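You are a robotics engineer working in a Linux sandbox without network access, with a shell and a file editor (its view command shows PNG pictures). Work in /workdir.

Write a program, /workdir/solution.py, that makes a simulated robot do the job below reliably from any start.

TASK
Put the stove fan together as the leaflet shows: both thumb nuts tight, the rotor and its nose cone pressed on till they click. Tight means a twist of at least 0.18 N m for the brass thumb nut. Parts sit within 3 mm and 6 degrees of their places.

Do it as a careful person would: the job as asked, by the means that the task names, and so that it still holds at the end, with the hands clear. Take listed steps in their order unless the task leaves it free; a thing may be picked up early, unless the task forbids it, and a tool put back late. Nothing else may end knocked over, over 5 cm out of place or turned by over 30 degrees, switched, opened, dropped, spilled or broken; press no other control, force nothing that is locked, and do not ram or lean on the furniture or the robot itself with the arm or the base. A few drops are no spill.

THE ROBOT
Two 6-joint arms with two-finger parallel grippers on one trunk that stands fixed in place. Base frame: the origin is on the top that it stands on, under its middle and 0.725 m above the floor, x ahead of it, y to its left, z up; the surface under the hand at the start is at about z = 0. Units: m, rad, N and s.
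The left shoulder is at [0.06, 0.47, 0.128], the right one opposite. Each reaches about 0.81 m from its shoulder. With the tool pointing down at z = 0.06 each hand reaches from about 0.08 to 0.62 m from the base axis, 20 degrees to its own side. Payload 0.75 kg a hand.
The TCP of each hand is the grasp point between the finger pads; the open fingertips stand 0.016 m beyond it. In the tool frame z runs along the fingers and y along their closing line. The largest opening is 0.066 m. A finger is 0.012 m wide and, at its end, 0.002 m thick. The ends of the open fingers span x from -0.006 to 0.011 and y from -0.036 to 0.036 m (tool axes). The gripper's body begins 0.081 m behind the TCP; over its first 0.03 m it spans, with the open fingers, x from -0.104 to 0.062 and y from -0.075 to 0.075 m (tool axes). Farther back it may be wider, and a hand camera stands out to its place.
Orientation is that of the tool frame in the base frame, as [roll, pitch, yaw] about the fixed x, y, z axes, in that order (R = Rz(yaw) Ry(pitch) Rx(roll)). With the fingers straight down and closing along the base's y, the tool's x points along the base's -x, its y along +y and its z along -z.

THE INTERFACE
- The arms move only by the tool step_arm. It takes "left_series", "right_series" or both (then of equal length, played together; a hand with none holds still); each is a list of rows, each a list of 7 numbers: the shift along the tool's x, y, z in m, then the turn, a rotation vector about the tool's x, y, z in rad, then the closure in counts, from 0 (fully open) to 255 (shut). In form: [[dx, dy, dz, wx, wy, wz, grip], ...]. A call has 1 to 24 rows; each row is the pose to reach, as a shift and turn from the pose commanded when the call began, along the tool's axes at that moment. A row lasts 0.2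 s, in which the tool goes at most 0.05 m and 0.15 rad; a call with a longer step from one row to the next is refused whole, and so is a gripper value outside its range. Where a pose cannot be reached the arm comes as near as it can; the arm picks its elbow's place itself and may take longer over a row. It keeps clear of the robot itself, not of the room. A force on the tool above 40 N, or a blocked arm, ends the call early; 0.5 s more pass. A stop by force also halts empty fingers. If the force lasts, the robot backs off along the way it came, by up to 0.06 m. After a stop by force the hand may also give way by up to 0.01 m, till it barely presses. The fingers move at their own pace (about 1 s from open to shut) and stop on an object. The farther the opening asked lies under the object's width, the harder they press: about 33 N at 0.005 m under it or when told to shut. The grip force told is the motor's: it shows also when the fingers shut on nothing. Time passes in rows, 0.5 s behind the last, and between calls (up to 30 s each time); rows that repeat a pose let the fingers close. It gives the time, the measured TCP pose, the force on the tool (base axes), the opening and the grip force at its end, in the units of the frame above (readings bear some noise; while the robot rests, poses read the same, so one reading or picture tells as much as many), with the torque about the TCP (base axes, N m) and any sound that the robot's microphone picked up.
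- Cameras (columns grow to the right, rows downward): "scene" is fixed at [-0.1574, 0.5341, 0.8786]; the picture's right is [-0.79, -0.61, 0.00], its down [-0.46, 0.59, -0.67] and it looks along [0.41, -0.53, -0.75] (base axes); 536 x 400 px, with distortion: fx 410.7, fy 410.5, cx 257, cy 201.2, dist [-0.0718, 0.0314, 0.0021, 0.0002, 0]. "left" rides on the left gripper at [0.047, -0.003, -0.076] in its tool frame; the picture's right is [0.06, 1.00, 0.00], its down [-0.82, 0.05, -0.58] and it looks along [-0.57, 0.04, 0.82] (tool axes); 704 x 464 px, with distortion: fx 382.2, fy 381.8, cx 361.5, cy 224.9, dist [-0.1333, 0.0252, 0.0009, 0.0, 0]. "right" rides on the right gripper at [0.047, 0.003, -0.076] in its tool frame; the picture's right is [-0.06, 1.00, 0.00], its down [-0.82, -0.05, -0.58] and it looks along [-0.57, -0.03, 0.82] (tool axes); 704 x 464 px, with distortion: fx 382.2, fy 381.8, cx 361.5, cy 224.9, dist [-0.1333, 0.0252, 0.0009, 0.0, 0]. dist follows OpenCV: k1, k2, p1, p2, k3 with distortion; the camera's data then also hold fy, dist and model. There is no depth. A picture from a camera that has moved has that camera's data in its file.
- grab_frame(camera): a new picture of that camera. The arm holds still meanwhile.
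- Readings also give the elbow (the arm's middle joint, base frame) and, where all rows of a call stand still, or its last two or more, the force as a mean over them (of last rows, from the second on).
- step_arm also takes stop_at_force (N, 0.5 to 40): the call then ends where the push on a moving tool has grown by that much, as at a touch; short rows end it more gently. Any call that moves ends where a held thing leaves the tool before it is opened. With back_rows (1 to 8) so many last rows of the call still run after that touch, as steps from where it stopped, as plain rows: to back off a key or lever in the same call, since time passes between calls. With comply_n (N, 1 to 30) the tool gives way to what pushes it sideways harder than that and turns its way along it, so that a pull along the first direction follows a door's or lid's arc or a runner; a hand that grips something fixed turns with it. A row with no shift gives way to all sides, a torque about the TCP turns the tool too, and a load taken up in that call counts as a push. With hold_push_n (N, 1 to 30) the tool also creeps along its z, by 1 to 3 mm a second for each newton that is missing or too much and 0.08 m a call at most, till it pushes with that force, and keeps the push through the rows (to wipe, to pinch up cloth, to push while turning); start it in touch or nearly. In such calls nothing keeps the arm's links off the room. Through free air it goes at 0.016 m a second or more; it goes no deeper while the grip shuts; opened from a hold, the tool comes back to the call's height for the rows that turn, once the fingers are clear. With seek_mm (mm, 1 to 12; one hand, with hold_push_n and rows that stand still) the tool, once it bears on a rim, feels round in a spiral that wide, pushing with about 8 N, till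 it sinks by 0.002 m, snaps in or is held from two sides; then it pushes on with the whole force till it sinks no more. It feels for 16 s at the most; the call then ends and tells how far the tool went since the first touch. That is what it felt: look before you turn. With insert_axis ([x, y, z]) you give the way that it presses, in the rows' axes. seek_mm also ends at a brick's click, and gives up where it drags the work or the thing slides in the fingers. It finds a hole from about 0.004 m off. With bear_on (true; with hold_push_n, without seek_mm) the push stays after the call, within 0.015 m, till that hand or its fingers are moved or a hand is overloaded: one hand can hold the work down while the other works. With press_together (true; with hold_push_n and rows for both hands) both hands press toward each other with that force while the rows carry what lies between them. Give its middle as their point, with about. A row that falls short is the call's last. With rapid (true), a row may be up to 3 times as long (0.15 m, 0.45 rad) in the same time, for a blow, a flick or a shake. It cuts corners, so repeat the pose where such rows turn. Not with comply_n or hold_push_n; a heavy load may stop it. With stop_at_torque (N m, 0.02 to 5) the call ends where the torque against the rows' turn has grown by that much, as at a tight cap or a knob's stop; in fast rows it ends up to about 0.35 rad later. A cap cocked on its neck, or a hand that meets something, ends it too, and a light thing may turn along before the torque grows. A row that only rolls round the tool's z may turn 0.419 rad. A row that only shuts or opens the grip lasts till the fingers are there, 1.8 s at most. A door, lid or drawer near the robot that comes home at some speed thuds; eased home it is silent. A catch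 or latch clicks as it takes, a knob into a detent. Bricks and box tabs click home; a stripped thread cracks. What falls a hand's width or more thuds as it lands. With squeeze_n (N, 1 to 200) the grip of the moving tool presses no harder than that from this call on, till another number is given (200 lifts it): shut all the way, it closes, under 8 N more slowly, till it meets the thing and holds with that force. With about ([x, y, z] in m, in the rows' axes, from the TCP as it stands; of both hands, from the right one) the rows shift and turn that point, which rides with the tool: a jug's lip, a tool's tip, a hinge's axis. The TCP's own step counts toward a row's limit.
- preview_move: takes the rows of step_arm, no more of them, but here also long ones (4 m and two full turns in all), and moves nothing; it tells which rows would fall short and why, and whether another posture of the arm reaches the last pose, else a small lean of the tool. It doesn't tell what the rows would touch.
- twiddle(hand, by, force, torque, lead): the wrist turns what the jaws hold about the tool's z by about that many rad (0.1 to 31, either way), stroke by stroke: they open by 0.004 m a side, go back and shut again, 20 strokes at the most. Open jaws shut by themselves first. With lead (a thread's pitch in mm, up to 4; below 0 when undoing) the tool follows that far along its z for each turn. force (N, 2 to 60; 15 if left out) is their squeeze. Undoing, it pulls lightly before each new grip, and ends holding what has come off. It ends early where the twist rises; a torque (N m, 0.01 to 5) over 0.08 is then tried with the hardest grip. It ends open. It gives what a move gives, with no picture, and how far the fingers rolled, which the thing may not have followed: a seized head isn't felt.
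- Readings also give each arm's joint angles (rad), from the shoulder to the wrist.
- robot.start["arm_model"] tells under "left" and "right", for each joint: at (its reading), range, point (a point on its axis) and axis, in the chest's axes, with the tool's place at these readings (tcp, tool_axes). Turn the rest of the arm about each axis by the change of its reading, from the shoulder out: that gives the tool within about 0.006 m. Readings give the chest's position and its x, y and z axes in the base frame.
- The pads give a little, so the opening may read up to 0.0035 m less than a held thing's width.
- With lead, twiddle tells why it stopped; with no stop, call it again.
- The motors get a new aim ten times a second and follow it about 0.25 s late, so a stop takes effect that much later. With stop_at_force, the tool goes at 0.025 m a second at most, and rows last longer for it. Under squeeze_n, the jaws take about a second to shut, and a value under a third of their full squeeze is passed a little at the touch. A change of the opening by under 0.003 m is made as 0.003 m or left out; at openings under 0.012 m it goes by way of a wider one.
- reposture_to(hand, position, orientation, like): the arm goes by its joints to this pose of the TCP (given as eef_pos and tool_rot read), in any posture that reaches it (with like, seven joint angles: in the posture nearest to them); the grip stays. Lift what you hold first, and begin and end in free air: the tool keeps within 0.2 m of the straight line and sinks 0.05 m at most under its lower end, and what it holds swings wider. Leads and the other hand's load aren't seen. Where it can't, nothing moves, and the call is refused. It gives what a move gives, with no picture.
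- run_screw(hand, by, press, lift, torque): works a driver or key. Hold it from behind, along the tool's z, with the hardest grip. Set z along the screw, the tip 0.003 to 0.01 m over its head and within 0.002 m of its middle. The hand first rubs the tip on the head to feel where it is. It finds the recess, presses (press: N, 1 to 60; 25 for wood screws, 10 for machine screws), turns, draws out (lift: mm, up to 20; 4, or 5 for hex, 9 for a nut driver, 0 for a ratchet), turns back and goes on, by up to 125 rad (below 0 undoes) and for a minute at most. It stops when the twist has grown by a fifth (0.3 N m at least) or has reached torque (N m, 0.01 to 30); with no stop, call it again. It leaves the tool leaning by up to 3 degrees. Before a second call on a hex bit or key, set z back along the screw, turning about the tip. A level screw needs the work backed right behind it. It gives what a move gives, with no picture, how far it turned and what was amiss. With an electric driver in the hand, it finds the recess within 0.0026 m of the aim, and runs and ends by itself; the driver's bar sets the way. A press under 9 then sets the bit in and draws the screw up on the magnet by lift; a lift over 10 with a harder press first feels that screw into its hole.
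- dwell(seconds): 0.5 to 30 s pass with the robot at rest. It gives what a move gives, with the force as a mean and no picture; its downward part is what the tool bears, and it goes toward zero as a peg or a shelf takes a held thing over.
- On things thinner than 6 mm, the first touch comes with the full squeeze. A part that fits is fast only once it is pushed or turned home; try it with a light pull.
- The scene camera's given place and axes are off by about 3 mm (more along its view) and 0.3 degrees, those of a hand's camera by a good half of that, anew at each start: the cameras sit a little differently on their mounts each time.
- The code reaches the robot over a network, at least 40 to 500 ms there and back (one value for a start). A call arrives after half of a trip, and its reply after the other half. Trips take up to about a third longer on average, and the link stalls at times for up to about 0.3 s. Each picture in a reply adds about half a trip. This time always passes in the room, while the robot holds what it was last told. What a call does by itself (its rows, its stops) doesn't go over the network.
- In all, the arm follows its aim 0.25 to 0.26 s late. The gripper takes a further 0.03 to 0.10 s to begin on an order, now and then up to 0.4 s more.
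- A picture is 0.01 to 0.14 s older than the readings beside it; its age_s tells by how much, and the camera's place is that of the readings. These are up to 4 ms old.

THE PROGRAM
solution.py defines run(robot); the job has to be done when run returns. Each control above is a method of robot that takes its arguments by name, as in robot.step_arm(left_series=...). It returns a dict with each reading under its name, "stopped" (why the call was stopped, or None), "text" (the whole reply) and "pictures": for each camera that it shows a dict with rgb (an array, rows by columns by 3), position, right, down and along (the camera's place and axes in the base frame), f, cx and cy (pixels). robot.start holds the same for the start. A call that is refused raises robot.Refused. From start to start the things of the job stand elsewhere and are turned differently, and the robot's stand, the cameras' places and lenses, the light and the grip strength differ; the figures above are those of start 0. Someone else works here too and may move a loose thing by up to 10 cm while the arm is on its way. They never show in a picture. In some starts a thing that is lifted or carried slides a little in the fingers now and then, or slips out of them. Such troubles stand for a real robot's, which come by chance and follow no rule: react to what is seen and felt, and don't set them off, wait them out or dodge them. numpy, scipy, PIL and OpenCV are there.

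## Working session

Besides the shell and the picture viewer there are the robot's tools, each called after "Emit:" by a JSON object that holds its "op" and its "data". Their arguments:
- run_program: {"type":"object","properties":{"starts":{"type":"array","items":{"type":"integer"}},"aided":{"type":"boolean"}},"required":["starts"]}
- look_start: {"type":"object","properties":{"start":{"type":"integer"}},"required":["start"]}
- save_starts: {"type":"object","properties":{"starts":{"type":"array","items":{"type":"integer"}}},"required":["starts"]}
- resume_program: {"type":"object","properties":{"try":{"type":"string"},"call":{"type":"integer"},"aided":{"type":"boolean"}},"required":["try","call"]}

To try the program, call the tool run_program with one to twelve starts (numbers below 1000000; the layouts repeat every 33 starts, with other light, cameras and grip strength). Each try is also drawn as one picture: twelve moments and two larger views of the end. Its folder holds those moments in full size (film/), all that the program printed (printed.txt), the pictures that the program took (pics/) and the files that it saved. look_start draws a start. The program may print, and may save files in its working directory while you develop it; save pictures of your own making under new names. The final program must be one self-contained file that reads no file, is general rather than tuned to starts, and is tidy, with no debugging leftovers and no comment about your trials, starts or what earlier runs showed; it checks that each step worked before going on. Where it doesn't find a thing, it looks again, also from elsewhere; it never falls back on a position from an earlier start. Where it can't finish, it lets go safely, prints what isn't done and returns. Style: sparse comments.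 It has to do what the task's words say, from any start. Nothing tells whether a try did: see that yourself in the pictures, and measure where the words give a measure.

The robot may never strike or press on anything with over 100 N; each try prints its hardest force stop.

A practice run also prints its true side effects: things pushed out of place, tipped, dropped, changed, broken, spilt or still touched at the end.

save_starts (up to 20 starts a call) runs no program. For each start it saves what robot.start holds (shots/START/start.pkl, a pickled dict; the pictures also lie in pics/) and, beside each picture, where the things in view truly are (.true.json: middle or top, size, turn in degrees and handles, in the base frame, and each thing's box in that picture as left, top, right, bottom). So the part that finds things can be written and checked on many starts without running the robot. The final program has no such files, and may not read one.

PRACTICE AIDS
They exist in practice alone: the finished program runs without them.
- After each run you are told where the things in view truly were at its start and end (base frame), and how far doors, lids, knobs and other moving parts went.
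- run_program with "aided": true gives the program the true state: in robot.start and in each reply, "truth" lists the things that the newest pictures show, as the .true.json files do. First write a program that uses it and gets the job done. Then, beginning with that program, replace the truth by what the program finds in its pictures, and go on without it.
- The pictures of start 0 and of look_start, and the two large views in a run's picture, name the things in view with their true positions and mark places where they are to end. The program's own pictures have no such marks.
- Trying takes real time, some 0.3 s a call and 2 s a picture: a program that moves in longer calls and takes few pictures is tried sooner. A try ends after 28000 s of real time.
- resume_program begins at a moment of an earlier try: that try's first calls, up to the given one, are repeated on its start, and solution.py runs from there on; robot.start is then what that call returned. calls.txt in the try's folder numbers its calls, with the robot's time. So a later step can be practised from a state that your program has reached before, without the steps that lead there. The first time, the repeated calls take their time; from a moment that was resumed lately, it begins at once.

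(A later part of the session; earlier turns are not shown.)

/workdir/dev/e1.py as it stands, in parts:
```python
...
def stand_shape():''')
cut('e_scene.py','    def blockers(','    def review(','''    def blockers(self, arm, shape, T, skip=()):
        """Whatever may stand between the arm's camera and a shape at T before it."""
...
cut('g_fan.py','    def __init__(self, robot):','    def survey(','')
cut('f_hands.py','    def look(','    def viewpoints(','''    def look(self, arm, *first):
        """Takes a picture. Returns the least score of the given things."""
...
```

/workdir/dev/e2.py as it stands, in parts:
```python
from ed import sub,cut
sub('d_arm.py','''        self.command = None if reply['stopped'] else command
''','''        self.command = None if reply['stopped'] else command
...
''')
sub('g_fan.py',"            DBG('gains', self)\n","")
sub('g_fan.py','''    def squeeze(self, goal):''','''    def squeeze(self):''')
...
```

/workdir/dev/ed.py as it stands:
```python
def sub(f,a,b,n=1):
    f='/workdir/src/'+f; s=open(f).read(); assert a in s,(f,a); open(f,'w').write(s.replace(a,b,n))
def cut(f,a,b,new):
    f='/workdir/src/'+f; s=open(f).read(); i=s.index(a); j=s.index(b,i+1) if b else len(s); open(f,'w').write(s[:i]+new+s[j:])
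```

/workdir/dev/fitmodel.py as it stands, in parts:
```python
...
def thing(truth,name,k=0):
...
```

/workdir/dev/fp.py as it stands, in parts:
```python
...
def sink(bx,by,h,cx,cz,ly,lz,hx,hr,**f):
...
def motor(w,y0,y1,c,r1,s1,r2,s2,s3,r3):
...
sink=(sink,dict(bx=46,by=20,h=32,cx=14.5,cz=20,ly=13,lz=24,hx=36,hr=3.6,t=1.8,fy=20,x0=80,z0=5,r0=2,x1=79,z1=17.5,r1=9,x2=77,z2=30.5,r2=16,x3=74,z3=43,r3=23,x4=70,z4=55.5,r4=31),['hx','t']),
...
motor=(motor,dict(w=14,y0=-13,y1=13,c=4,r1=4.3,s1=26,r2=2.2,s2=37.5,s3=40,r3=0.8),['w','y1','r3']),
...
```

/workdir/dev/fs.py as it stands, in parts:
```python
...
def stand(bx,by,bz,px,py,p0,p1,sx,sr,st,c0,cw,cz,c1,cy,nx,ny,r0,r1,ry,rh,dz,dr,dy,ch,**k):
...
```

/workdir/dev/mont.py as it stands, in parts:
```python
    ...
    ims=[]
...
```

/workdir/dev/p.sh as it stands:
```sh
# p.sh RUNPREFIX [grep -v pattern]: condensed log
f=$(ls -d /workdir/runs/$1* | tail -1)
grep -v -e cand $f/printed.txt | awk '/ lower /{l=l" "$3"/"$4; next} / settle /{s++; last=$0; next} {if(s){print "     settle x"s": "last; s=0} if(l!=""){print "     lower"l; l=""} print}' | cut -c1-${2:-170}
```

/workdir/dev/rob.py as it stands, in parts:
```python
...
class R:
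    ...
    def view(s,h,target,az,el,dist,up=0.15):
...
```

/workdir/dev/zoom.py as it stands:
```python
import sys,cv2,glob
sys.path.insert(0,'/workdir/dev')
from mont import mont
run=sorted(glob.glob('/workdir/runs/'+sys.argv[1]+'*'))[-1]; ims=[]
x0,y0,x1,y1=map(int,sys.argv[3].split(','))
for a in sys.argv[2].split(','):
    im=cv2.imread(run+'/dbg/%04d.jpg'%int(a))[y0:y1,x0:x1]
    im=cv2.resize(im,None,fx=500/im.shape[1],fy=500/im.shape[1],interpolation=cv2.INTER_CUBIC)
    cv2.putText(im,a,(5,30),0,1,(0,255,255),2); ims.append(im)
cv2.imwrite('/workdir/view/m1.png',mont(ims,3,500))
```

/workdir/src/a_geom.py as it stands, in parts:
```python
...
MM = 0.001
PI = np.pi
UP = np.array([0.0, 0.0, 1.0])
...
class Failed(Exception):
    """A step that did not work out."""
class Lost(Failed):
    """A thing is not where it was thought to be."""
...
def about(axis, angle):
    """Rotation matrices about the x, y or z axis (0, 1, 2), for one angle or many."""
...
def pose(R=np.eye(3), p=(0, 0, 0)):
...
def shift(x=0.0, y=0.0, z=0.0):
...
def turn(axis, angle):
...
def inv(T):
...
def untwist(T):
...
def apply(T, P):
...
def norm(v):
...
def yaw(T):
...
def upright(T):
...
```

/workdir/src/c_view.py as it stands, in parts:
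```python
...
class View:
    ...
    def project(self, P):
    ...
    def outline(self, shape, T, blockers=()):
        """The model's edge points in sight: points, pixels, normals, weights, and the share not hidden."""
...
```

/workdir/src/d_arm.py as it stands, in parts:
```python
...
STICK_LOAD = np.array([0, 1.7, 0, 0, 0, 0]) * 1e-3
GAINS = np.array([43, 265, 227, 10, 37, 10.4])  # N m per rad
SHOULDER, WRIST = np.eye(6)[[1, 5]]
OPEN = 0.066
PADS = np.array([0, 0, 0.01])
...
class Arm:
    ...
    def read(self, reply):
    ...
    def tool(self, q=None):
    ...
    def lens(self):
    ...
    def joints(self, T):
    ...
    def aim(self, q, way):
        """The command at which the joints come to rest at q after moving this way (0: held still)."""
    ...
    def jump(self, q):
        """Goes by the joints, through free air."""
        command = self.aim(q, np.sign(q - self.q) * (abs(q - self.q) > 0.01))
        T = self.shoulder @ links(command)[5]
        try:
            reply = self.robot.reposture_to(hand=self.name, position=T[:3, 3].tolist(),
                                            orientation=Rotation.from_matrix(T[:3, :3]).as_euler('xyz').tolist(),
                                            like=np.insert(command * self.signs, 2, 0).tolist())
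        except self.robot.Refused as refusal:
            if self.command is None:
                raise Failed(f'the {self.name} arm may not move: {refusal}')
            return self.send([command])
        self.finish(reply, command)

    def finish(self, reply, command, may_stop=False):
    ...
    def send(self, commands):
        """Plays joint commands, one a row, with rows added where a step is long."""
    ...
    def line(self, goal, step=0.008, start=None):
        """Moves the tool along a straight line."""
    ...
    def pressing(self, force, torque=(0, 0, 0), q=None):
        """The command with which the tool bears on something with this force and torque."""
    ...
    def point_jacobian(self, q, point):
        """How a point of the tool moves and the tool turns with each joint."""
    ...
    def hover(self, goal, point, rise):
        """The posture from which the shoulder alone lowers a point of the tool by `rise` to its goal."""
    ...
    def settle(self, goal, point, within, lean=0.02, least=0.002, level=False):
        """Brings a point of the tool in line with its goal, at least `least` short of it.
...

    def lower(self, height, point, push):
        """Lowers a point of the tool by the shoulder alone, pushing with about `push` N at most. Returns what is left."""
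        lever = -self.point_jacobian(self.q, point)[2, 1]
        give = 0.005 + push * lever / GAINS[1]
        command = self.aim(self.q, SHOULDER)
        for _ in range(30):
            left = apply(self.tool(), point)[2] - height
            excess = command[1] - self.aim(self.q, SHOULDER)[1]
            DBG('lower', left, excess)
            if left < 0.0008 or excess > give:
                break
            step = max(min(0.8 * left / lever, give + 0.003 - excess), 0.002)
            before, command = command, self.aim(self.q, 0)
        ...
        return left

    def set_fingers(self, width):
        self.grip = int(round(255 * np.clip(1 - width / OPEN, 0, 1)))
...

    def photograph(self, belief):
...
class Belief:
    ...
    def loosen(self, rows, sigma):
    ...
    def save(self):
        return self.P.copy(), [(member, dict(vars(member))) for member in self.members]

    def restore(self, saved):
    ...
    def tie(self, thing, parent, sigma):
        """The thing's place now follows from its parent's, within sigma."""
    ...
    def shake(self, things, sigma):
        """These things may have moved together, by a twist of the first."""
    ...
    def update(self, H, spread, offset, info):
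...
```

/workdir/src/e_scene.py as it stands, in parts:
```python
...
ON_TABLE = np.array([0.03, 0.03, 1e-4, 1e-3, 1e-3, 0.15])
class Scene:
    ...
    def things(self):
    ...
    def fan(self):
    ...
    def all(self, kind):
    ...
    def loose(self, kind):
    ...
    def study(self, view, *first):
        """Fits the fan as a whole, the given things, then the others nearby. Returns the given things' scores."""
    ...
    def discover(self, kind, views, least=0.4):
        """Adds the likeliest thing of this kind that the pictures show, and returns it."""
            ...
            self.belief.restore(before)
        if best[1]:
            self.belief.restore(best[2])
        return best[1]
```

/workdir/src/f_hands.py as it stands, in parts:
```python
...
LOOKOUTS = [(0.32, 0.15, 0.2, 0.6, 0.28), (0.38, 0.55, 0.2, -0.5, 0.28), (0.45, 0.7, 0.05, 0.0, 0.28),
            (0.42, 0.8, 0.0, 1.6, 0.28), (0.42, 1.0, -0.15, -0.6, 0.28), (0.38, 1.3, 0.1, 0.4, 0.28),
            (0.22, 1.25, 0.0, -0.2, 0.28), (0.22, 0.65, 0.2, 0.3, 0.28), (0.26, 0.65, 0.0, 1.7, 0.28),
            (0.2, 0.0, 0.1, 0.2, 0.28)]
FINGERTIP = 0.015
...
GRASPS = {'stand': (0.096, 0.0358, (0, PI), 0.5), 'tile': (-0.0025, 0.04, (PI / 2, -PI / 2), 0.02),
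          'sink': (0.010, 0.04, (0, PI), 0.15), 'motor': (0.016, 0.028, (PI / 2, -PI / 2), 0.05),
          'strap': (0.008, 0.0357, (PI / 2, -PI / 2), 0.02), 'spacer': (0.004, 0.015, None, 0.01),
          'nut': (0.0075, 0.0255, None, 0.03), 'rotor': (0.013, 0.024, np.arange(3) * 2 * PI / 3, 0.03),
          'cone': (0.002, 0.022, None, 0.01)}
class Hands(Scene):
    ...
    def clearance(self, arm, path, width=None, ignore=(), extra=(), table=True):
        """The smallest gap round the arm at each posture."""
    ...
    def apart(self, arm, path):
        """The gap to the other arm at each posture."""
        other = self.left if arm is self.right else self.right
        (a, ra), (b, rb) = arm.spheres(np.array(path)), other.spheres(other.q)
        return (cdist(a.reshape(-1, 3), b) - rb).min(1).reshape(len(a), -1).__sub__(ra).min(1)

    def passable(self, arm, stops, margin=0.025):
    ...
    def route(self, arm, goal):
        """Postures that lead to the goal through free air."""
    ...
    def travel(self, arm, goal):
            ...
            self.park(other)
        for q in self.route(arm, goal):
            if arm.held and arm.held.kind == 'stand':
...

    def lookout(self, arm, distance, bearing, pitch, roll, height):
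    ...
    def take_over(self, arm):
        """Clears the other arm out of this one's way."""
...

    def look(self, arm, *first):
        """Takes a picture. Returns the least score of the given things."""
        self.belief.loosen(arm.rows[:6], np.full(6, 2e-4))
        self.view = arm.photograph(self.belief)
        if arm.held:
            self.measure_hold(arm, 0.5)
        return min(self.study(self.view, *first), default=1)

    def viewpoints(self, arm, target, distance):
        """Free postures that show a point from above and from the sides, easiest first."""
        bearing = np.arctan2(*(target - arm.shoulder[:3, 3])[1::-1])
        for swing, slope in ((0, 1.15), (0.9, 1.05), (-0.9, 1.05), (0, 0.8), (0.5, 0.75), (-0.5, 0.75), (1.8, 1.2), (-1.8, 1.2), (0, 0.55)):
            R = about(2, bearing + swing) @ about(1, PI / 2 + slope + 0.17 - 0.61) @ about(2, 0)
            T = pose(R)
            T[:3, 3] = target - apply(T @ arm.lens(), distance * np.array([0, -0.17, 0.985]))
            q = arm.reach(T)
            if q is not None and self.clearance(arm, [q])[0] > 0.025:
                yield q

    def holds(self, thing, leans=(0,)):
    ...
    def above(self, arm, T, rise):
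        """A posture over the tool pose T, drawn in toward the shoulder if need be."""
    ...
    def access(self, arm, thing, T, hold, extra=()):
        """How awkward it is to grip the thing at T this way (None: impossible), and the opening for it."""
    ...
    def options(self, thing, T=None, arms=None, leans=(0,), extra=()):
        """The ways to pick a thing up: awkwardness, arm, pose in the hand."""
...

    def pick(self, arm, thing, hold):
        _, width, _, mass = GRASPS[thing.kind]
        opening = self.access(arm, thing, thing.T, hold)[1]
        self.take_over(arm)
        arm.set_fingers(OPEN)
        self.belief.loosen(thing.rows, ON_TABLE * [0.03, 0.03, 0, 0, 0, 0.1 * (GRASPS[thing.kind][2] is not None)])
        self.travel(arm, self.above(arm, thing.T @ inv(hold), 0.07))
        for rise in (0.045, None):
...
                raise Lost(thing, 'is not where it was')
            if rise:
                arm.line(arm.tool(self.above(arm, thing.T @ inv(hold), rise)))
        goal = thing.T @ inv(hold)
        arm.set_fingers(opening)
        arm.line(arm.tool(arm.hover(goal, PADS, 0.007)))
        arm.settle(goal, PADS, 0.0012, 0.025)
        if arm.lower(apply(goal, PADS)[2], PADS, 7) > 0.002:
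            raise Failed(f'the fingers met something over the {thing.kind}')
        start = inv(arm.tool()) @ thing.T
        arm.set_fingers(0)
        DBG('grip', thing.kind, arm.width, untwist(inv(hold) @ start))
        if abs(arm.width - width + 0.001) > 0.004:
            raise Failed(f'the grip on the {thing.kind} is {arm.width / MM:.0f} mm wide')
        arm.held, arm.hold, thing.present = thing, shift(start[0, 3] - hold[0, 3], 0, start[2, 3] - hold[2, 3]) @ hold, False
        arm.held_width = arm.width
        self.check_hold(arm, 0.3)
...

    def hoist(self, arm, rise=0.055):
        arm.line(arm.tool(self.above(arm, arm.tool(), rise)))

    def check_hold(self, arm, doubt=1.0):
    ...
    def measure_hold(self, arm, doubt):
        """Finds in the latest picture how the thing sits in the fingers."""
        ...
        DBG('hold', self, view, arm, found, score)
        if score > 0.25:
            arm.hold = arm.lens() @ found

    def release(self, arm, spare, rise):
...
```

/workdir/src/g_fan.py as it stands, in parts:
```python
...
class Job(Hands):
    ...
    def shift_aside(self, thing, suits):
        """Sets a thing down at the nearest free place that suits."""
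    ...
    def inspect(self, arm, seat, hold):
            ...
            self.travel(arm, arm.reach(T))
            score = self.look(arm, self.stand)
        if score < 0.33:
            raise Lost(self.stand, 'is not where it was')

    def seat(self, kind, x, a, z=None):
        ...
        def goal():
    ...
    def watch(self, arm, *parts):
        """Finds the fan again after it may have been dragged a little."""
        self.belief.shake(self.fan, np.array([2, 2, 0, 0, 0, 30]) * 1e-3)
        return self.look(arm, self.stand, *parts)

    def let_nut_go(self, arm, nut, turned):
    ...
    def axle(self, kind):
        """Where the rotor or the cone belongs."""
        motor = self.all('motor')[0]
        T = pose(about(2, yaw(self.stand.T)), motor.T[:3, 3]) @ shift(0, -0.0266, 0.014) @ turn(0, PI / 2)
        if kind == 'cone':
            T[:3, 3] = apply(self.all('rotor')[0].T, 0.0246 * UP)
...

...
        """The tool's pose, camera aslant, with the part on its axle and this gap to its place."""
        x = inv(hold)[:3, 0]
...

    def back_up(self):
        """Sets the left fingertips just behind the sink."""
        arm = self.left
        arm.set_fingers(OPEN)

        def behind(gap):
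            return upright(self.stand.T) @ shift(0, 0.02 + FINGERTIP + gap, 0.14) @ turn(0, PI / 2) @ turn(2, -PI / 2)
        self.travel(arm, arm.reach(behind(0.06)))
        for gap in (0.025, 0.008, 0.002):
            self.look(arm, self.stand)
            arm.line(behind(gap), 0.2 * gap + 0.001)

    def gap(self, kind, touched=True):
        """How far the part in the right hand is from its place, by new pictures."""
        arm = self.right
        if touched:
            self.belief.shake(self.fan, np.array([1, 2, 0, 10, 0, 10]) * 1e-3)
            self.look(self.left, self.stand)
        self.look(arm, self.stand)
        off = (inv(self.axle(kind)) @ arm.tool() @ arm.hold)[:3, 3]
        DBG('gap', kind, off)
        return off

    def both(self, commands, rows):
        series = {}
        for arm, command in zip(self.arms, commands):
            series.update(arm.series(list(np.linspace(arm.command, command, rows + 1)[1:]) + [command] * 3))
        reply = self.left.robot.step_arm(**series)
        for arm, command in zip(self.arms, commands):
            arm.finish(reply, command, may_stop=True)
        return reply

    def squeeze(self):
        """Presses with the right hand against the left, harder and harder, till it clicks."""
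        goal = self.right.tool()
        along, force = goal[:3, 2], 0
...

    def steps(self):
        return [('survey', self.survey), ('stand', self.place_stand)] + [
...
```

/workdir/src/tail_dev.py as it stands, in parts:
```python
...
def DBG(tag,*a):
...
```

View /workdir/view/m1.png

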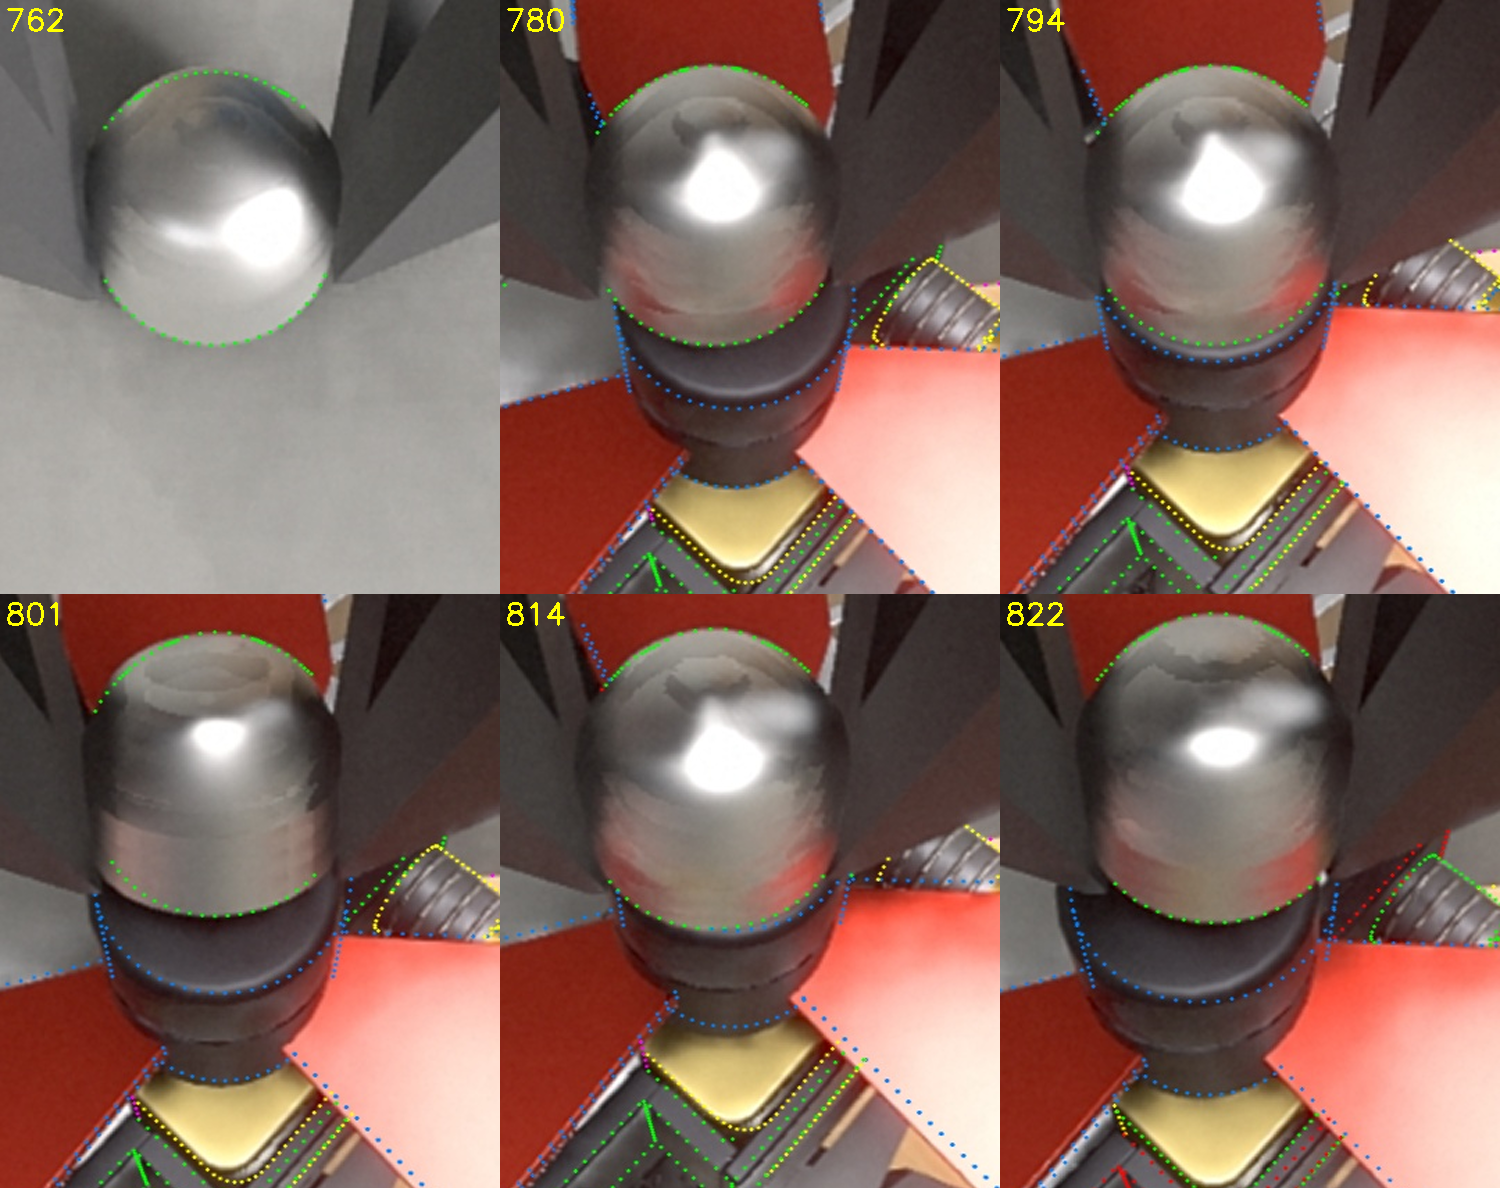

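```bash
cd /workdir; grep -E 'wring|tight' runs/021_start12/printed.txt | cut -c1-140 | tail -32
```

```text
 603 tight 0.5 [197.2 -15.4] -121.7
===== 11 tight call 604
 616 wring 42.0 83.2 [190. -80.  70.] [ 2.   3.8 10.1] 23.6 [234.8 -19.1 187. ]
 617 wring 93.0 72.8 [180. -90.  80.] [0.9 0.5 6.7] 23.6 [234.7 -19.3 187. ]
 618 wring 145.0 52.0 [170. -60.  80.] [0.2 0.6 7.6] 23.6 [234.8 -19.3 187. ]
 619 wring 444.0 62.4 [350. -70.  80.] [-0.4 -3.3  5.3] 23.5 [235.  -19.7 186.8]
 620 wring 740.0 104.0 [110. -40. 100.] [1.  0.1 9.2] 23.5 [235.1 -20.2 186.7]
 621 wring 863.0 72.8 [170. -50.  90.] [ 2.3  0.  12. ] 23.5 [235.2 -20.5 186.7]
 622 wring 1159.0 114.4 [110. -10.  70.] [-1.3 -2.3  8.1] 23.5 [235.1 -20.8 186.7]
 623 wring 1281.0 93.6 [220. -90.  80.] [-0.7 -3.4  6.3] 23.5 [235.1 -21.1 186.8]
 624 wring 1583.0 72.8 [  50. -140.   90.] [ 0.  -4.4  9.6] 23.5 [234.8 -21.3 186.7]
 625 wring 1877.0 135.2 [ 50. -80. 100.] [-1.2 -3.9 12.5] 23.5 [234.6 -21.3 186.7]
 626 wring 1997.0 135.2 [ 60.   0. 120.] [ 0.7 -0.8 14. ] 23.5 [234.3 -21.1 186.4]
 627 wring 2116.0 145.6 [  10. -120.  150.] [-1.4 -3.7  8.5] 23.5 [234.1 -21.1 186.4]
 628 wring 2236.0 145.6 [-90. -60. 110.] [-0.6 -2.6  9.9] 23.4 [234.  -21.3 186.3]
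 629 wring 2355.0 156.0 [-120. -100.  130.] [-1.1 -1.8  8.9] 23.4 [233.8 -21.3 186.4]
 630 wring 2473.0 176.8 [-190.  -10.  110.] [ 0.6  2.4 16. ] 23.4 [233.5 -21.2 186.3]
 631 wring 2599.0 114.4 [-150.  -90.  150.] [-0.5 -1.8  7.3] 23.4 [233.4 -21.1 186.3]
 632 wring 2714.0 166.4 [-230. -100.  150.] [-1.7 -0.3  6.8] 23.4 [233.2 -21.1 186.3]
 633 wring 2833.0 176.8 [-240.  -70.  150.] [-0.5 -0.6  8.2] 23.4 [233.  -21.  186.3]
 634 wring 2955.0 156.0 [-150.   30.  160.] [ 0.9 -1.2  7.6] 23.4 [232.8 -20.9 186.3]
 635 wring 3069.0 218.4 [-210.   20.  200.] [ 2.6  2.6 14.6] 23.4 [232.7 -20.9 186.2]
 636 wring 3194.0 166.4 [-150.   20.  240.] [ 0.4  1.7 13.4] 23.4 [232.7 -20.6 186.2]
 637 wring 3309.0 218.4 [ 240. -140.  230.] [-2.6 -5.3  5.4] 23.4 [232.3 -20.5 186.3]
 638 wring 3426.0 249.6 [ 110. -140.  390.] [-0.7 -4.5  9.2] 23.4 [232.3 -20.3 186.3]
 639 wring 3543.0 280.8 [ 180. -120.  370.] [-2.3 -3.3  6.8] 23.4 [232.2 -20.2 186.2]
 640 wring 3659.0 322.4 [-210.   30.  320.] [-1.4  2.3 13. ] 23.8 [231.3 -19.9 186. ]
 644 tight 0.3 [198.4 -15. ] -132.9
===== 12 tight call 645
 657 wring 17.0 343.2 [170. -20. 450.] [ 1.4  3.8 11.4] 23.4 [163.4  -8.5 188.4]
 661 tight 0.4 [199.3 -14.1] -132.4
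    ('tight', lambda k=k, t=t: self.tighten(k, t)) for k, t in ((1, 0.2), (0, 0.31), (1, 0.31))] + [(kind, lambda kind=kind: self.press_on(k
```

```bash
cd /workdir/dev; cat > e3.py <<'EOF'
from ed import sub,cut
sub('d_arm.py','GAINS = np.array([43, 265, 227, 10, 37, 10.4])','GAINS = np.array([135, 220, 340, 42, 115, 10.4])')
sub('d_arm.py','''        return self.P.copy(), [(member, dict(vars(member))) for member in self.members]
''','''        return self.P.copy(), [(member, {k: v for k, v in vars(member).items() if k in ('T', 'error')}) for member in self.members]
''')
sub('d_arm.py','''            if self.command is None:
                raise Failed(f'the {self.name} arm may not move: {refusal}')
            return self.send([command])''','''            if self.command is None:
                self.command = self.q
            return self.send([command])''')
sub('d_arm.py','except self.robot.Refused as refusal:','except self.robot.Refused:')
cut('d_arm.py','    def lower(','    def set_fingers(','''    def lower(self, height, point, push, free=0.0):
        """Lowers a point of the tool by the shoulder alone. Past the free way it pushes with about `push` N. Returns what is left."""
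        lever = -self.point_jacobian(self.q, point)[2, 1]
        give = 0.005 + push * lever / GAINS[1]
        command = self.aim(self.q, SHOULDER)
        for _ in range(30):
            left = apply(self.tool(), point)[2] - height
            excess = command[1] - self.aim(self.q, SHOULDER)[1]
            DBG('lower', left, excess)
            if left < 0.001 or excess > give:
                break
            step, free = max(min(left / lever, give + 0.003 - excess + free / lever), 0.002), 0
            before, command = command, self.aim(self.q, 0)
            command[1] = before[1] + step
            self.send(list(np.linspace(before, command, 2 + int(step / 0.005))[1:]) + [command])
        return left

    def descend(self, goal, rise, within, push):
        """Brings the open fingers down to their goal. Returns how far they stayed above it."""
        for _ in range(3):
            self.line(self.tool(self.hover(goal, PADS, rise)))
            self.settle(goal, PADS, within, 0.025)
            left = self.lower(apply(goal, PADS)[2], PADS, push, rise)
            if left > -0.0018:
                break
        return left

''')
cut('f_hands.py','    def look(','    def viewpoints(','''    def look(self, arm, *first):
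        """Takes a picture and learns from it. Returns the given things' scores."""
        self.belief.loosen(arm.rows[:6], np.full(6, 2e-4))
        self.view = arm.photograph(self.belief)
        if arm.held:
            self.measure_hold(arm, 0.5)
        return self.study(self.view, *first)

    def confirm(self, arm, *things):
        """Makes sure by a picture that things are where they are thought to be."""
        for _ in range(2):
            scores = self.look(arm, *things)
            if min(scores) > 0.33:
                return
            missing = things[np.argmax(np.less_equal(scores, 0.33))]
            self.belief.shake(self.fan if missing is self.stand else [missing], ON_TABLE * [0.15, 0.15, 0, 0, 0, 0.4])
        raise Lost(missing, 'is not where it was')

''')
cut('f_hands.py','    def pick(','    def hoist(','''    def pick(self, arm, thing, hold):
        _, width, turns, mass = GRASPS[thing.kind]
        opening = self.access(arm, thing, thing.T, hold)[1]
        self.take_over(arm)
        arm.set_fingers(OPEN)
        self.belief.loosen(thing.rows, ON_TABLE * [0.03, 0.03, 0, 0, 0, 0.1 * (turns is not None)])
        self.travel(arm, self.above(arm, thing.T @ inv(hold), 0.07))
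        self.confirm(arm, thing)
        arm.line(arm.tool(self.above(arm, thing.T @ inv(hold), 0.045)))
        self.confirm(arm, thing)
        arm.set_fingers(opening or OPEN)
        if arm.descend(thing.T @ inv(hold), 0.007, 0.0012, 7) > 0.0025:
            raise Lost(thing, 'cannot be reached by the fingers')
        start = inv(arm.tool()) @ thing.T
        arm.set_fingers(0)
        DBG('grip', thing.kind, arm.width, untwist(inv(hold) @ start))
        if abs(arm.width - width + 0.001) > 0.004:
            raise Lost(thing, 'is not between the fingers')
        arm.held, arm.hold, thing.present = thing, shift(start[0, 3] - hold[0, 3], 0, start[2, 3] - hold[2, 3]) @ hold, False
        arm.held_width = arm.width
        self.check_hold(arm, 0.3)
        arm.load = mass
        arm.line(shift(z=0.02) @ arm.tool(), 0.004)

''')
sub('f_hands.py','''        if score > 0.25:
            arm.hold = arm.lens() @ found
''','''        P, uv, normals, weight, _ = view.outline(shape, T)
        moved = np.sqrt(weight @ ((view.project(apply(found, P)) - uv) * normals).sum(1) ** 2 / (weight.sum() + 1e-9))
        if score > 0.25 and (moved > 1 or doubt < 0.5):
            arm.hold = arm.lens() @ found
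''')
sub('f_hands.py','''        if self.look(arm, thing) < 0.33:
            raise Lost(thing, 'is not where it was put')
''','''        self.confirm(arm, thing)

    def withdraw(self, arm):
        """Draws the hand straight back from whatever it is at."""
        if not arm.held:
            arm.set_fingers(min(arm.width + 0.012, OPEN))
        for _ in range(4):
            if self.clearance(arm, [arm.q])[0] < 0.02:
                arm.line(arm.tool() @ shift(z=-0.025), 0.004)
        if not arm.held:
            arm.set_fingers(OPEN)

    def search(self, kinds, near):
        """Looks over the table, beginning near a place, for a thing of one of these kinds."""
        def distance(option):
            arm, q = option
            eye = arm.tool(q) @ arm.lens()
            return norm(apply(eye, UP * eye[2, 3] / -eye[2, 2])[:2] - near[:2])

        views = []
        for arm, q in sorted(((arm, self.lookout(arm, *spot)) for arm in self.arms for spot in LOOKOUTS), key=distance):
            try:
                self.travel(arm, q)
            except Failed:
                continue
            views.append(arm.photograph(self.belief))
            for kind in kinds if len(views) % 4 == 0 else ():
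                found = self.discover(kind, views, 0.45)
                if found:
                    return found
        raise Failed(f'the {kinds[-1]} is nowhere to be seen')
''')
sub('e_scene.py','''        if best[1]:
            self.belief.restore(best[2])
''','''        if best[1]:
            self.belief.restore(best[2])
        for arm in self.arms:
            arm.read(arm.reply)
''')
sub('f_hands.py','''        for q in self.route(arm, goal):''','''        for q in self.route(arm, goal):''')
sub('f_hands.py','''        other = self.left if arm is self.right else self.right
        if self.apart(arm, [goal])''','''        other = self.left if arm is self.right else self.right
        if goal is None:
            raise Failed(f'the {arm.name} arm cannot reach its goal')
        if self.apart(arm, [goal])''')

cut('g_fan.py','    def level_tool(','    def steps(','''    def level_tool(self, kind, hold, gap, aside=(0, 0)):
        """The tool's pose, camera aslant, with the part on its axle and this gap to its place."""
        x = inv(hold)[:3, 0]
        return self.axle(kind) @ shift(*aside, gap) @ turn(2, 0.8 - np.arctan2(x[1], x[0])) @ inv(hold)

    def behind(self, gap):
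        """The left hand's pose with its fingertips this far from the back of the sink."""
        return upright(self.stand.T) @ shift(0, 0.02 + FINGERTIP + gap, 0.14) @ turn(0, PI / 2) @ turn(2, -PI / 2)

    def gap(self, kind):
        """How far the part in the right hand is from its place."""
        off = (inv(self.axle(kind)) @ self.right.tool() @ self.right.hold)[:3, 3]
        DBG('gap', kind, off)
        return off[2]

    def follow_fan(self, sigma):
        self.belief.shake(self.fan, np.array(sigma) * 1e-3)
        for arm in self.arms:
            self.look(arm, self.stand)

    def both(self, commands, rows):
        """Moves both arms at once. Returns the larger of their forces."""
        series = {}
        for arm, command in zip(self.arms, commands):
            series.update(arm.series(list(np.linspace(arm.command, command, rows + 1)[1:]) + [command] * 3))
        reply = self.left.robot.step_arm(**series)
        for arm, command in zip(self.arms, commands):
            arm.finish(reply, command, may_stop=True)
        if reply['stopped']:
            raise Failed(f"the press was stopped: {reply['stopped']}")
        return max(norm(reply.get(arm.name + '_mean force', reply[arm.name + '_force'])) for arm in self.arms)

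    def thread(self, kind):
        """Holds the part before its axle while the left hand rocks the fan into it. Returns the left hand's pose at the upright fan."""
        arm, depth = self.right, AXLES[kind]
        for aside in SPIRAL:
            arm.settle(self.level_tool(kind, arm.hold, depth + 0.0015, aside), arm.hold[:3, 3], 0.0005, 0.02, -0.0005, True)
            short, backing, at_rest = self.gap(kind) - depth, self.behind(0), self.belief.save()
            for reach in (0.003, 0.0055, 0.008):
                self.left.line(backing @ shift(z=short + reach), 0.0015)
                self.follow_fan([1, 2, 1, 20, 3, 10])
                DBG('rock', reach, np.array(self.left.reply['left_force']) / 1e3)
                if self.gap(kind) < depth - 0.0033:
                    return backing
                if self.left.reply['left_force'] @ backing[:3, 2] < -8:
                    break
            self.left.line(backing @ shift(z=-0.002), 0.002)
            self.belief.restore(at_rest)
            self.follow_fan([1, 1, 0, 0, 0, 10])
        raise Failed(f'the {kind} does not go on')

    def squeeze(self, backing):
        """Presses with the right hand against the left, harder and harder, till it clicks."""
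        left, right = self.arms
        start = right.tool() @ shift(z=(inv(backing) @ left.tool())[2, 3] + 0.001)
        goals = left.joints(backing), right.joints(start)
        self.both([arm.aim(q, np.sign(q - arm.q)) for arm, q in zip(self.arms, goals)], 6)
        along = start[:3, 2]
        for force in np.arange(2.0, 36, 2):
            if right.clicked:
                break
            ahead = right.joints(start @ shift(z=(inv(start) @ right.tool())[2, 3]))
            felt = self.both([left.pressing(-force * along, q=goals[0]), right.pressing(force * along, q=ahead)], 2)
            DBG('squeeze', int(force), np.array(left.reply['left_mean force']) / 1e3, np.array(left.reply['right_mean force']) / 1e3, untwist(inv(start) @ right.tool()), (left.tool() - backing)[:3, 3], right.width)
            if felt > 33.5:
                break
        self.both([arm.aim(arm.q, 0) for arm in self.arms], 6)

    def press_on(self, kind):
        arm, part, depth = self.right, self.loose(kind)[0], AXLES[kind]
        if not self.options(part, arms=[arm]):
            self.shift_aside(part, lambda T: self.options(part, T, [arm]))
        hold = self.options(part, arms=[arm])[0][2]
        self.take_over(arm)
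        self.travel(arm, arm.reach(self.level_tool(kind, hold, depth + 0.045)))
        self.watch(arm)
        arm.line(self.level_tool(kind, hold, depth + 0.012))
        self.confirm(arm, self.stand)
        arm.line(self.level_tool(kind, hold, depth + 0.045))
        self.pick(arm, part, hold)
        self.hoist(arm)
        self.travel(arm, arm.reach(self.level_tool(kind, arm.hold, depth + 0.045)))
        self.check_hold(arm)
        self.travel(self.left, self.left.reach(self.behind(0.06)))
        for gap in (0.025, 0.008, 0.003):
            self.confirm(self.left, self.stand)
            self.left.line(self.behind(gap), 0.2 * gap + 0.001)
        for gap in (0.02, 0.005, 0.002):
            self.look(arm, self.stand)
            arm.line(self.level_tool(kind, arm.hold, depth + gap), 0.2 * gap + 0.001)
        self.look(arm, self.stand)
        arm.clicked = False
        self.squeeze(self.thread(kind))
        self.follow_fan([1, 2, 1, 20, 3, 10])
        DBG('clicked', arm.clicked, self.gap(kind))
        if not arm.clicked:
            raise Failed(f'the {kind} does not click')
        part.T, part.present, part.mounted = arm.tool() @ arm.hold, True, True
        arm.held, arm.load = None, 0.0
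        self.belief.tie(part, self.stand, np.array([0.7, 0.7, 2, 15, 15, 100 * (kind == 'rotor')]) * 1e-3)
        arm.set_fingers(0.045)
        for hand in self.arms[::-1]:
            hand.line(hand.tool() @ shift(z=-0.045))
        arm.set_fingers(OPEN)
        self.belief.shake(self.fan, np.array([1, 2, 1, 20, 3, 10]) * 1e-3)
        self.watch(arm, part)
        DBG('pressed', (inv(self.axle(kind)) @ part.T)[:3, 3])

''')
sub('g_fan.py','''LEAD = ''','''AXLES = {'rotor': 0.0144, 'cone': 0.0074}  # length of the pin that each goes on
SPIRAL = np.array([(0, 0), (0, 0), (0, -1), (1, 0), (-1, 0), (0, 1), (1.2, -1.2), (-1.2, -1.2), (1.2, 1.2), (-1.2, 1.2)]) * MM
LEAD = ''')
sub('g_fan.py','''        return self.look(arm, self.stand, *parts)
''','''        self.confirm(arm, self.stand, *parts)
''')
sub('g_fan.py','''            score = self.look(arm, self.stand)
        if score < 0.33:
            raise Lost(self.stand, 'is not where it was')
''','''            self.confirm(arm, self.stand)
''')
sub('g_fan.py','''        motor = self.all('motor')[0]
        T = pose(about(2, yaw(self.stand.T)), motor.T[:3, 3]) @ shift(0, -0.0266, 0.014) @ turn(0, PI / 2)
''','''        T = pose(self.stand.T[:3, :3] @ about(0, PI / 2), apply(self.all('motor')[0].T, np.array([0, -0.0266, 0.014])))
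''')
EOF
python3 e3.py; cd ../src; sh mk.sh tail_dev.py /workdir/runs/021_start12/ck13.pkl
```

```text
(no output)
```

Emit:
{"op": "resume_program", "data": {"try": "021_start12", "call": 662, "aided": true}}

```text
start 12: the program ran to its end; ended at 1502 s after 264 calls; force stops 0; side effects: sf rotor is still touched; sf nose is still touched; picture: runs/024_start12/film.png
truly, at the start (base frame, m): stove fan stand middle [0.192, -0.126, 0.087], turned -87.0 degrees; thermoelectric tile middle [0.321, 0.231, 0.016], turned -61.0 degrees; finned heat sink middle [0.184, 0.074, 0.028], turned -142.0 degrees; fan motor middle [0.375, 0.021, 0.014], turned -122.0 degrees; motor strap middle [0.03, 0.155, 0.009], turned 104.0 degrees; steel spacer middle [0.226, 0.35, 0.007], turned -153.0 degrees; steel spacer middle [0.307, -0.435, 0.007], turned -101.0 degrees; brass thumb nut middle [0.32, -0.106, 0.008], turned -92.0 degrees; brass thumb nut middle [0.375, -0.085, 0.008], turned -28.0 degrees; three-vaned rotor middle [0.227, -0.315, 0.016], turned -164.0 degrees; nose cone middle [0.434, -0.308, 0.01], turned -63.0 degrees; tile rest middle [0.321, 0.231, 0.007], turned -61.0 degrees
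truly, at the end (base frame, m): stove fan stand middle [0.204, -0.061, 0.087], turned -12.0 degrees; thermoelectric tile middle [0.204, -0.062, 0.11], turned -102.0 degrees; finned heat sink middle [0.204, -0.061, 0.14], turned -11.0 degrees; fan motor middle [0.201, -0.074, 0.147], turned -11.0 degrees; motor strap middle [0.204, -0.061, 0.155], turned 169.0 degrees; steel spacer middle [0.239, -0.069, 0.157], turned -125.0 degrees; steel spacer middle [0.169, -0.054, 0.157], turned -110.0 degrees; brass thumb nut middle [0.169, -0.054, 0.172], turned -57.0 degrees; brass thumb nut middle [0.239, -0.068, 0.172], turned -93.0 degrees; three-vaned rotor middle [0.191, -0.102, 0.16], turned -11.0 degrees; nose cone middle [0.188, -0.125, 0.146], turned 180.0 degrees; tile rest middle [0.32, 0.232, 0.007], turned -61.0 degrees; leaflet middle [0.548, 0.157, 0.118], turned -92.0 degrees
ttle [ 0.3 -1.6 -3.7  1.5  2.6 -6.8] [ -3.2 -12.9  12.6  -2.1  -3.1  -6. ] 3.7
   908 settle [-0.7  0.3 -3.7 -8.1 -0.9  6.1] [ -1.8 -12.8  13.    2.3   6.8   5. ] 3.7
   909 settle [-0.4 -0.6 -3.3 -6.6  2.6  3.7] [  2.9 -13.1  12.9   9.4   4.7   0. ] 3.3
   910 settle [ -0.4   0.8  -3.3 -12.8   2.8   3.3] [  2.1 -12.5  12.9  12.8   9.1  -2. ] 3.3
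   911 settle [-0.5 -0.3 -3.4 -7.4  2.  -0.7] [  1.4 -12.8  13.    8.    5.   -4. ] 3.4
   912 settle [ 0.2  0.2 -3.6 -9.3  5.  -1.2] [  0.9 -13.   13.3  11.4   4.7  -6. ] 3.6
 912 gap cone [ 1.6  1.3 12.5]
914 look left stand 0.41 sink 0.37 motor 0.36 nut 0.82 nut 0.69 spacer 0.65
915 hold cone 0.72 [  0.9  -0.   -1.5   0.2 -11.2  -0.1] w 20.6
915 look right stand 0.45 rotor 0.35 strap 0.64 spacer 0.73
 915 rock 3.0 [-0.9  9.1  0. ]
 915 gap cone [-1.1  4.2  8.2]
917 look left stand 0.57 rotor 0.17 sink 0.38 motor 0.07 nut 0.28 nut 0.24 spacer 0.37
918 hold cone 0.71 [ 0.9 -0.1 -1.4  0.1 -9.6 -0.1] w 20.6
918 look right stand 0.50 rotor 0.47 strap 0.56 spacer 0.61
   918 settle [  0.9   0.6  -0.6 -14.5  12.1   1.3] [ 12.9  -7.2   5.9  33.4   8.9 -11.1] 0.6
   919 settle [ -0.3   0.5  -0.3 -15.5   7.3  -0.7] [ 15.3  -7.4   5.7  32.2  13.3 -12.3] 0.3
   920 settle [ -0.1   0.   -0.7 -11.    5.3  -2.8] [ 10.4  -7.7   5.5  22.2  10.1 -10.3] 0.7
 920 gap cone [-1.2  1.1  9.6]
922 look left stand 0.60 sink 0.46 motor 0.69 nut 0.81 nut 0.73 spacer 0.87
923 hold cone 0.75 [ 0.9 -0.1 -1.6  0.1 -7.3 -0.1] w 20.2
923 look right stand 0.53 rotor 0.22 strap 0.60
 923 rock 3.0 [-2.9 13.1  2.9]
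 923 gap cone [0.2 2.  8.2]
925 look left stand 0.63 sink 0.62 motor 0.82 nut 0.79 nut 0.75 spacer 0.88
926 hold cone 0.78 [  0.3   0.1  -0.6   0.2 -13.7   0. ] w 20.2
926 look right stand 0.58 rotor 0.21 strap 0.61 spacer 0.85
Traceback (most recent call last):
  File "solution.py", line 1687, in run
    try: step()
         ~~~~^^
  File "solution.py", line 1621, in <lambda>
    ('tight', lambda k=k, t=t: self.tighten(k, t)) for k, t in ((1, 0.2), (0, 0.31), (1, 0.31))] + [(kind, lambda kind=kind: self.press_on(kind)) for kind in ('rotor', 'cone')]
                                                                                                                             ~~~~~~~~~~~~~^^^^^^
  File "solution.py", line 1600, in press_on
    self.squeeze(self.thread(kind))
                 ~~~~~~~~~~~^^^^^^
  File "solution.py", line 1557, in thread
    raise Failed(f'the {kind} does not go on')
<run_path>.Failed: the cone does not go on
```

```bash
cd /workdir; sh dev/p.sh 024 140 | grep -v -e 'hold rotor' -e '^  ' -e REFUSED -e 'look left' | sed -n '5,78p' | cut -c1-130
```

```text
675 look right rotor 0.79
 679 grip rotor 22.7 [-0.4 -0.3 -0.8  4.2  2.9  4.3]
695 look right stand 0.70 motor 0.63 strap 0.71 spacer 0.75
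697 look right stand 0.68 motor 0.58 strap 0.61 spacer 0.75
699 look right stand 0.71 motor 0.55 strap 0.57 spacer 0.78
701 look right stand 0.62 motor 0.54 strap 0.60 spacer 0.73
 701 gap rotor [-0.4  0.1 15.7]
704 look right stand 0.66 motor 0.92 strap 0.62 spacer 0.72
 704 rock 3.0 [-2.5 10.6  0.5]
 704 gap rotor [-0.8  1.9 12.4]
707 look right stand 0.63 motor 0.55 strap 0.57 spacer 0.75
 716 gap rotor [-0.1  0.4 18.9]
719 look right stand 0.62 motor 0.93 strap 0.66 spacer 0.71
 719 rock 3.0 [-1.5  5.7  0.2]
 719 gap rotor [-1.   3.2 13.7]
722 look right stand 0.59 motor 0.91 strap 0.64 spacer 0.63
 722 rock 5.5 [-0.1 14.  -2.3]
 722 gap rotor [-1.3  2.5 11.7]
725 look right stand 0.67 motor 0.66 strap 0.60 spacer 0.68
 727 gap rotor [ 0.  -1.4 16.8]
730 look right stand 0.69 motor 0.87 strap 0.61 spacer 0.66
 730 rock 3.0 [-1.5  6.3  0.1]
 730 gap rotor [-0.8  0.4 12.1]
733 look right stand 0.70 motor 0.91 strap 0.57 spacer 0.75
 733 rock 5.5 [-2.2  4.5  0. ]
 733 gap rotor [-0.6  0.2 10.7]
 735 squeeze 2 [ 0.2  0.6 -1.2] [ 0.5 -1.1 -0.9] [-0.8 -0.   1.5 -2.6 -0.5 -0.3] [-0.8 -0.1 -0.1] 22.7
 736 squeeze 4 [-1.   1.  -0.3] [ 0.  -1.7 -2.6] [-1.2 -0.4  1.9 -2.6 -1.8  1.9] [-2.6 -0.4  0. ] 22.7
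 737 squeeze 6 [-1.1  2.3 -0.7] [-0.4 -2.1 -2.3] [-0.4 -0.7  2.9 -1.4 -0.   1.1] [-3.9 -0.9  0.4] 22.7
 738 squeeze 8 [-0.5  1.9 -0.6] [-0.7 -2.6 -2.7] [-0.1 -0.7  3.9 -2.7 -1.4 -0.3] [-6.1 -2.1  0.7] 22.7
 739 squeeze 10 [-0.4  1.9 -1.3] [-1.1 -5.6  0.1] [ 0.5 -1.6  4.5  2.8 -1.5 -5.6] [-7.5 -3.3  1.1] 22.7
 740 squeeze 12 [-1.1  1.9 -0.2] [-0.8 -4.6 -0.9] [ 0.7 -1.6  4.5  3.5 -0.3 -5.4] [-8.1 -3.2  1.9] 22.7
 741 squeeze 14 [-0.3  6.5 -1.5] [-2.  -8.4 -1.1] [ 0.9 -1.5  4.8  2.4  0.1 -5.1] [-8.1 -3.3  1.9] 22.7
 742 squeeze 16 [-1.   9.4 -1. ] [ -3.5 -11.9  -1.6] [ 1.  -1.5  5.   2.9  0.5 -5.1] [-8.  -3.3  1.8] 22.7
 743 squeeze 18 [ 0.2 12.  -2. ] [ -2.7 -14.1  -1.2] [ 1.  -2.   5.2  3.3  1.2 -4.6] [-8.  -3.3  1.8] 22.7
 744 squeeze 20 [ 0.6 12.2  0.2] [ -4.3 -15.6  -1.4] [ 0.7 -2.2  5.8  3.5 -0.  -4.8] [-8.1 -3.2  1.8] 22.7
 745 squeeze 22 [ 1.  17.5 -0.1] [ -4.3 -20.6  -0.2] [ 0.6 -2.3  5.9  2.6  0.4 -1.6] [-8.1 -3.2  1.8] 22.7
 746 squeeze 24 [ 3.2 16.9 -1.2] [ -4.4 -21.8   1.3] [ 0.9 -2.3  6.4  1.3  3.3 -3.6] [-8.1 -3.2  1.8] 22.7
 747 squeeze 26 [ 2.3 19.  -0. ] [ -4.1 -22.2   0.1] [ 0.8 -2.5  6.8  1.8  3.1 -3.6] [-8.1 -3.2  1.8] 22.7
 748 squeeze 28 [ 2.7 19.7 -2.4] [ -4.7 -22.6   0.2] [ 0.5 -2.6  8.5  5.1  0.8 -3.7] [-8.2 -3.2  1.8] 22.7
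751 look right stand 0.62 strap 0.76 spacer 0.85
 751 gap rotor [-0.9 -0.8 -1.6]
 751 clicked True -1.6
756 look right stand 0.56 rotor 0.80 sink 0.78 strap 0.64 spacer 0.77 spacer 0.70 tile 0.82
 756 pressed [-0.9 -1.6 -1.4]
===== 14 cone call 756
759 look right stand 0.80 rotor 0.82 sink 0.80 strap 0.79 nut 0.79 spacer 0.81 tile 0.78
761 look right stand 0.76 rotor 0.80 sink 0.78 strap 0.72 nut 0.87 spacer 0.76 spacer 0.78 tile 0.81
766 look right cone 0.74
768 look right cone 0.74
 772 grip cone 20.9 [-0.2 -0.1  0.   3.4 -5.  -2. ]
773 hold cone 0.87 [ 0.1 -0.4 -0.6  0.3  3.3 -0.1] w 20.9
779 hold cone 0.91 [-0.3 -0.  -0.8  0.1 52.1 -0.1] w 20.9
787 hold cone 0.89 [ 0.2 -0.  -1.1  0.  17.7  0. ] w 20.9
787 look right stand 0.77 rotor 0.84 sink 0.80 strap 0.75 nut 0.74 spacer 0.77 tile 0.66
789 hold cone 0.94 [ 0.2 -0.  -1.   0.1 21.8  0. ] w 20.9
789 look right stand 0.75 rotor 0.80 strap 0.77 nut 0.82 spacer 0.78
791 hold cone 0.95 [ 0.1  0.  -1.   0.  23.2 -0. ] w 20.9
791 look right stand 0.73 rotor 0.78 strap 0.65 nut 0.88 spacer 0.76
793 hold cone 0.96 [ 0.1  0.  -0.9 -0.  24.1 -0. ] w 20.9
793 look right stand 0.74 rotor 0.79 strap 0.68 nut 0.76 spacer 0.78 spacer 0.78
 805 gap cone [-0.1 -0.4  9.1]
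808 hold cone 0.91 [ 0.1  0.  -1.3  0.4 33.  -0.1] w 20.9
808 look right stand 0.66 rotor 0.69 strap 0.60 nut 0.70 spacer 0.82 spacer 0.80
 808 rock 3.0 [-2.1 20.8  1.7]
 808 gap cone [ 2.2 -0.1 10.6]
811 hold cone 0.93 [-0.1  0.   0.   0.4 14.8 -0. ] w 20.9
811 look right stand 0.66 rotor 0.55 strap 0.61 nut 0.83 spacer 0.76 spacer 0.72
 814 gap cone [0.3 0.3 8.9]
817 hold cone 0.93 [-0.3  0.   0.2  0.5 15.1  0. ] w 20.9
817 look right stand 0.70 rotor 0.73 strap 0.60 spacer 0.83 spacer 0.79
 817 rock 3.0 [-1.7  9.2  0.5]
 817 gap cone [1.3 0.7 5.7]
820 hold cone 0.92 [-0.2  0.   0.   0.4 13.7  0. ] w 20.9
```

```bash
cd /workdir/dev; python3 - <<'EOF'
import pickle,numpy as np
np.set_printoptions(precision=1,suppress=True,linewidth=200)
from scipy.spatial.transform import Rotation as R
for n in (667,669,701,733,751,756,759,761,793):
    d=pickle.load(open('/workdir/runs/024_start12/dbg/%04d.pkl'%n,'rb'))
    S=[T for k,T,m in d['things'] if k=='stand'][0]; o=''
    for k,T,m in d['things']:
        if m and k in('sink','motor','rotor','strap'):
            X=np.linalg.inv(S)@T; o+=' %s %s'%(k,X[:3,3]*1e3)
            if k=='motor': o+=str(R.from_matrix(X[:3,:3]).as_rotvec()*1e3)
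    print(n,'stand',S[:3,3]*1e3,S[:2,2]*1e3,o)
EOF
python3 zoom.py 024 669,701,733,751,761,793 460,380,920,928
```

```text
Traceback (most recent call last):
  File "<stdin>", line 5, in <module>
FileNotFoundError: [Errno 2] No such file or directory: '/workdir/runs/024_start12/dbg/0667.pkl'
[ WARN:0@0.014] global loadsave.cpp:275 findDecoder imread_('/workdir/runs/024_start12/dbg/0669.jpg'): can't open/read file: check file path/integrity
Traceback (most recent call last):
  File "/workdir/dev/zoom.py", line 7, in <module>
    im=cv2.imread(run+'/dbg/%04d.jpg'%int(a))[y0:y1,x0:x1]
       ~~~~~~~~~~~~~~~~~~~~~~~~~~~~~~~~~~~~~~^^^^^^^^^^^^^
TypeError: 'NoneType' object is not subscriptable
```

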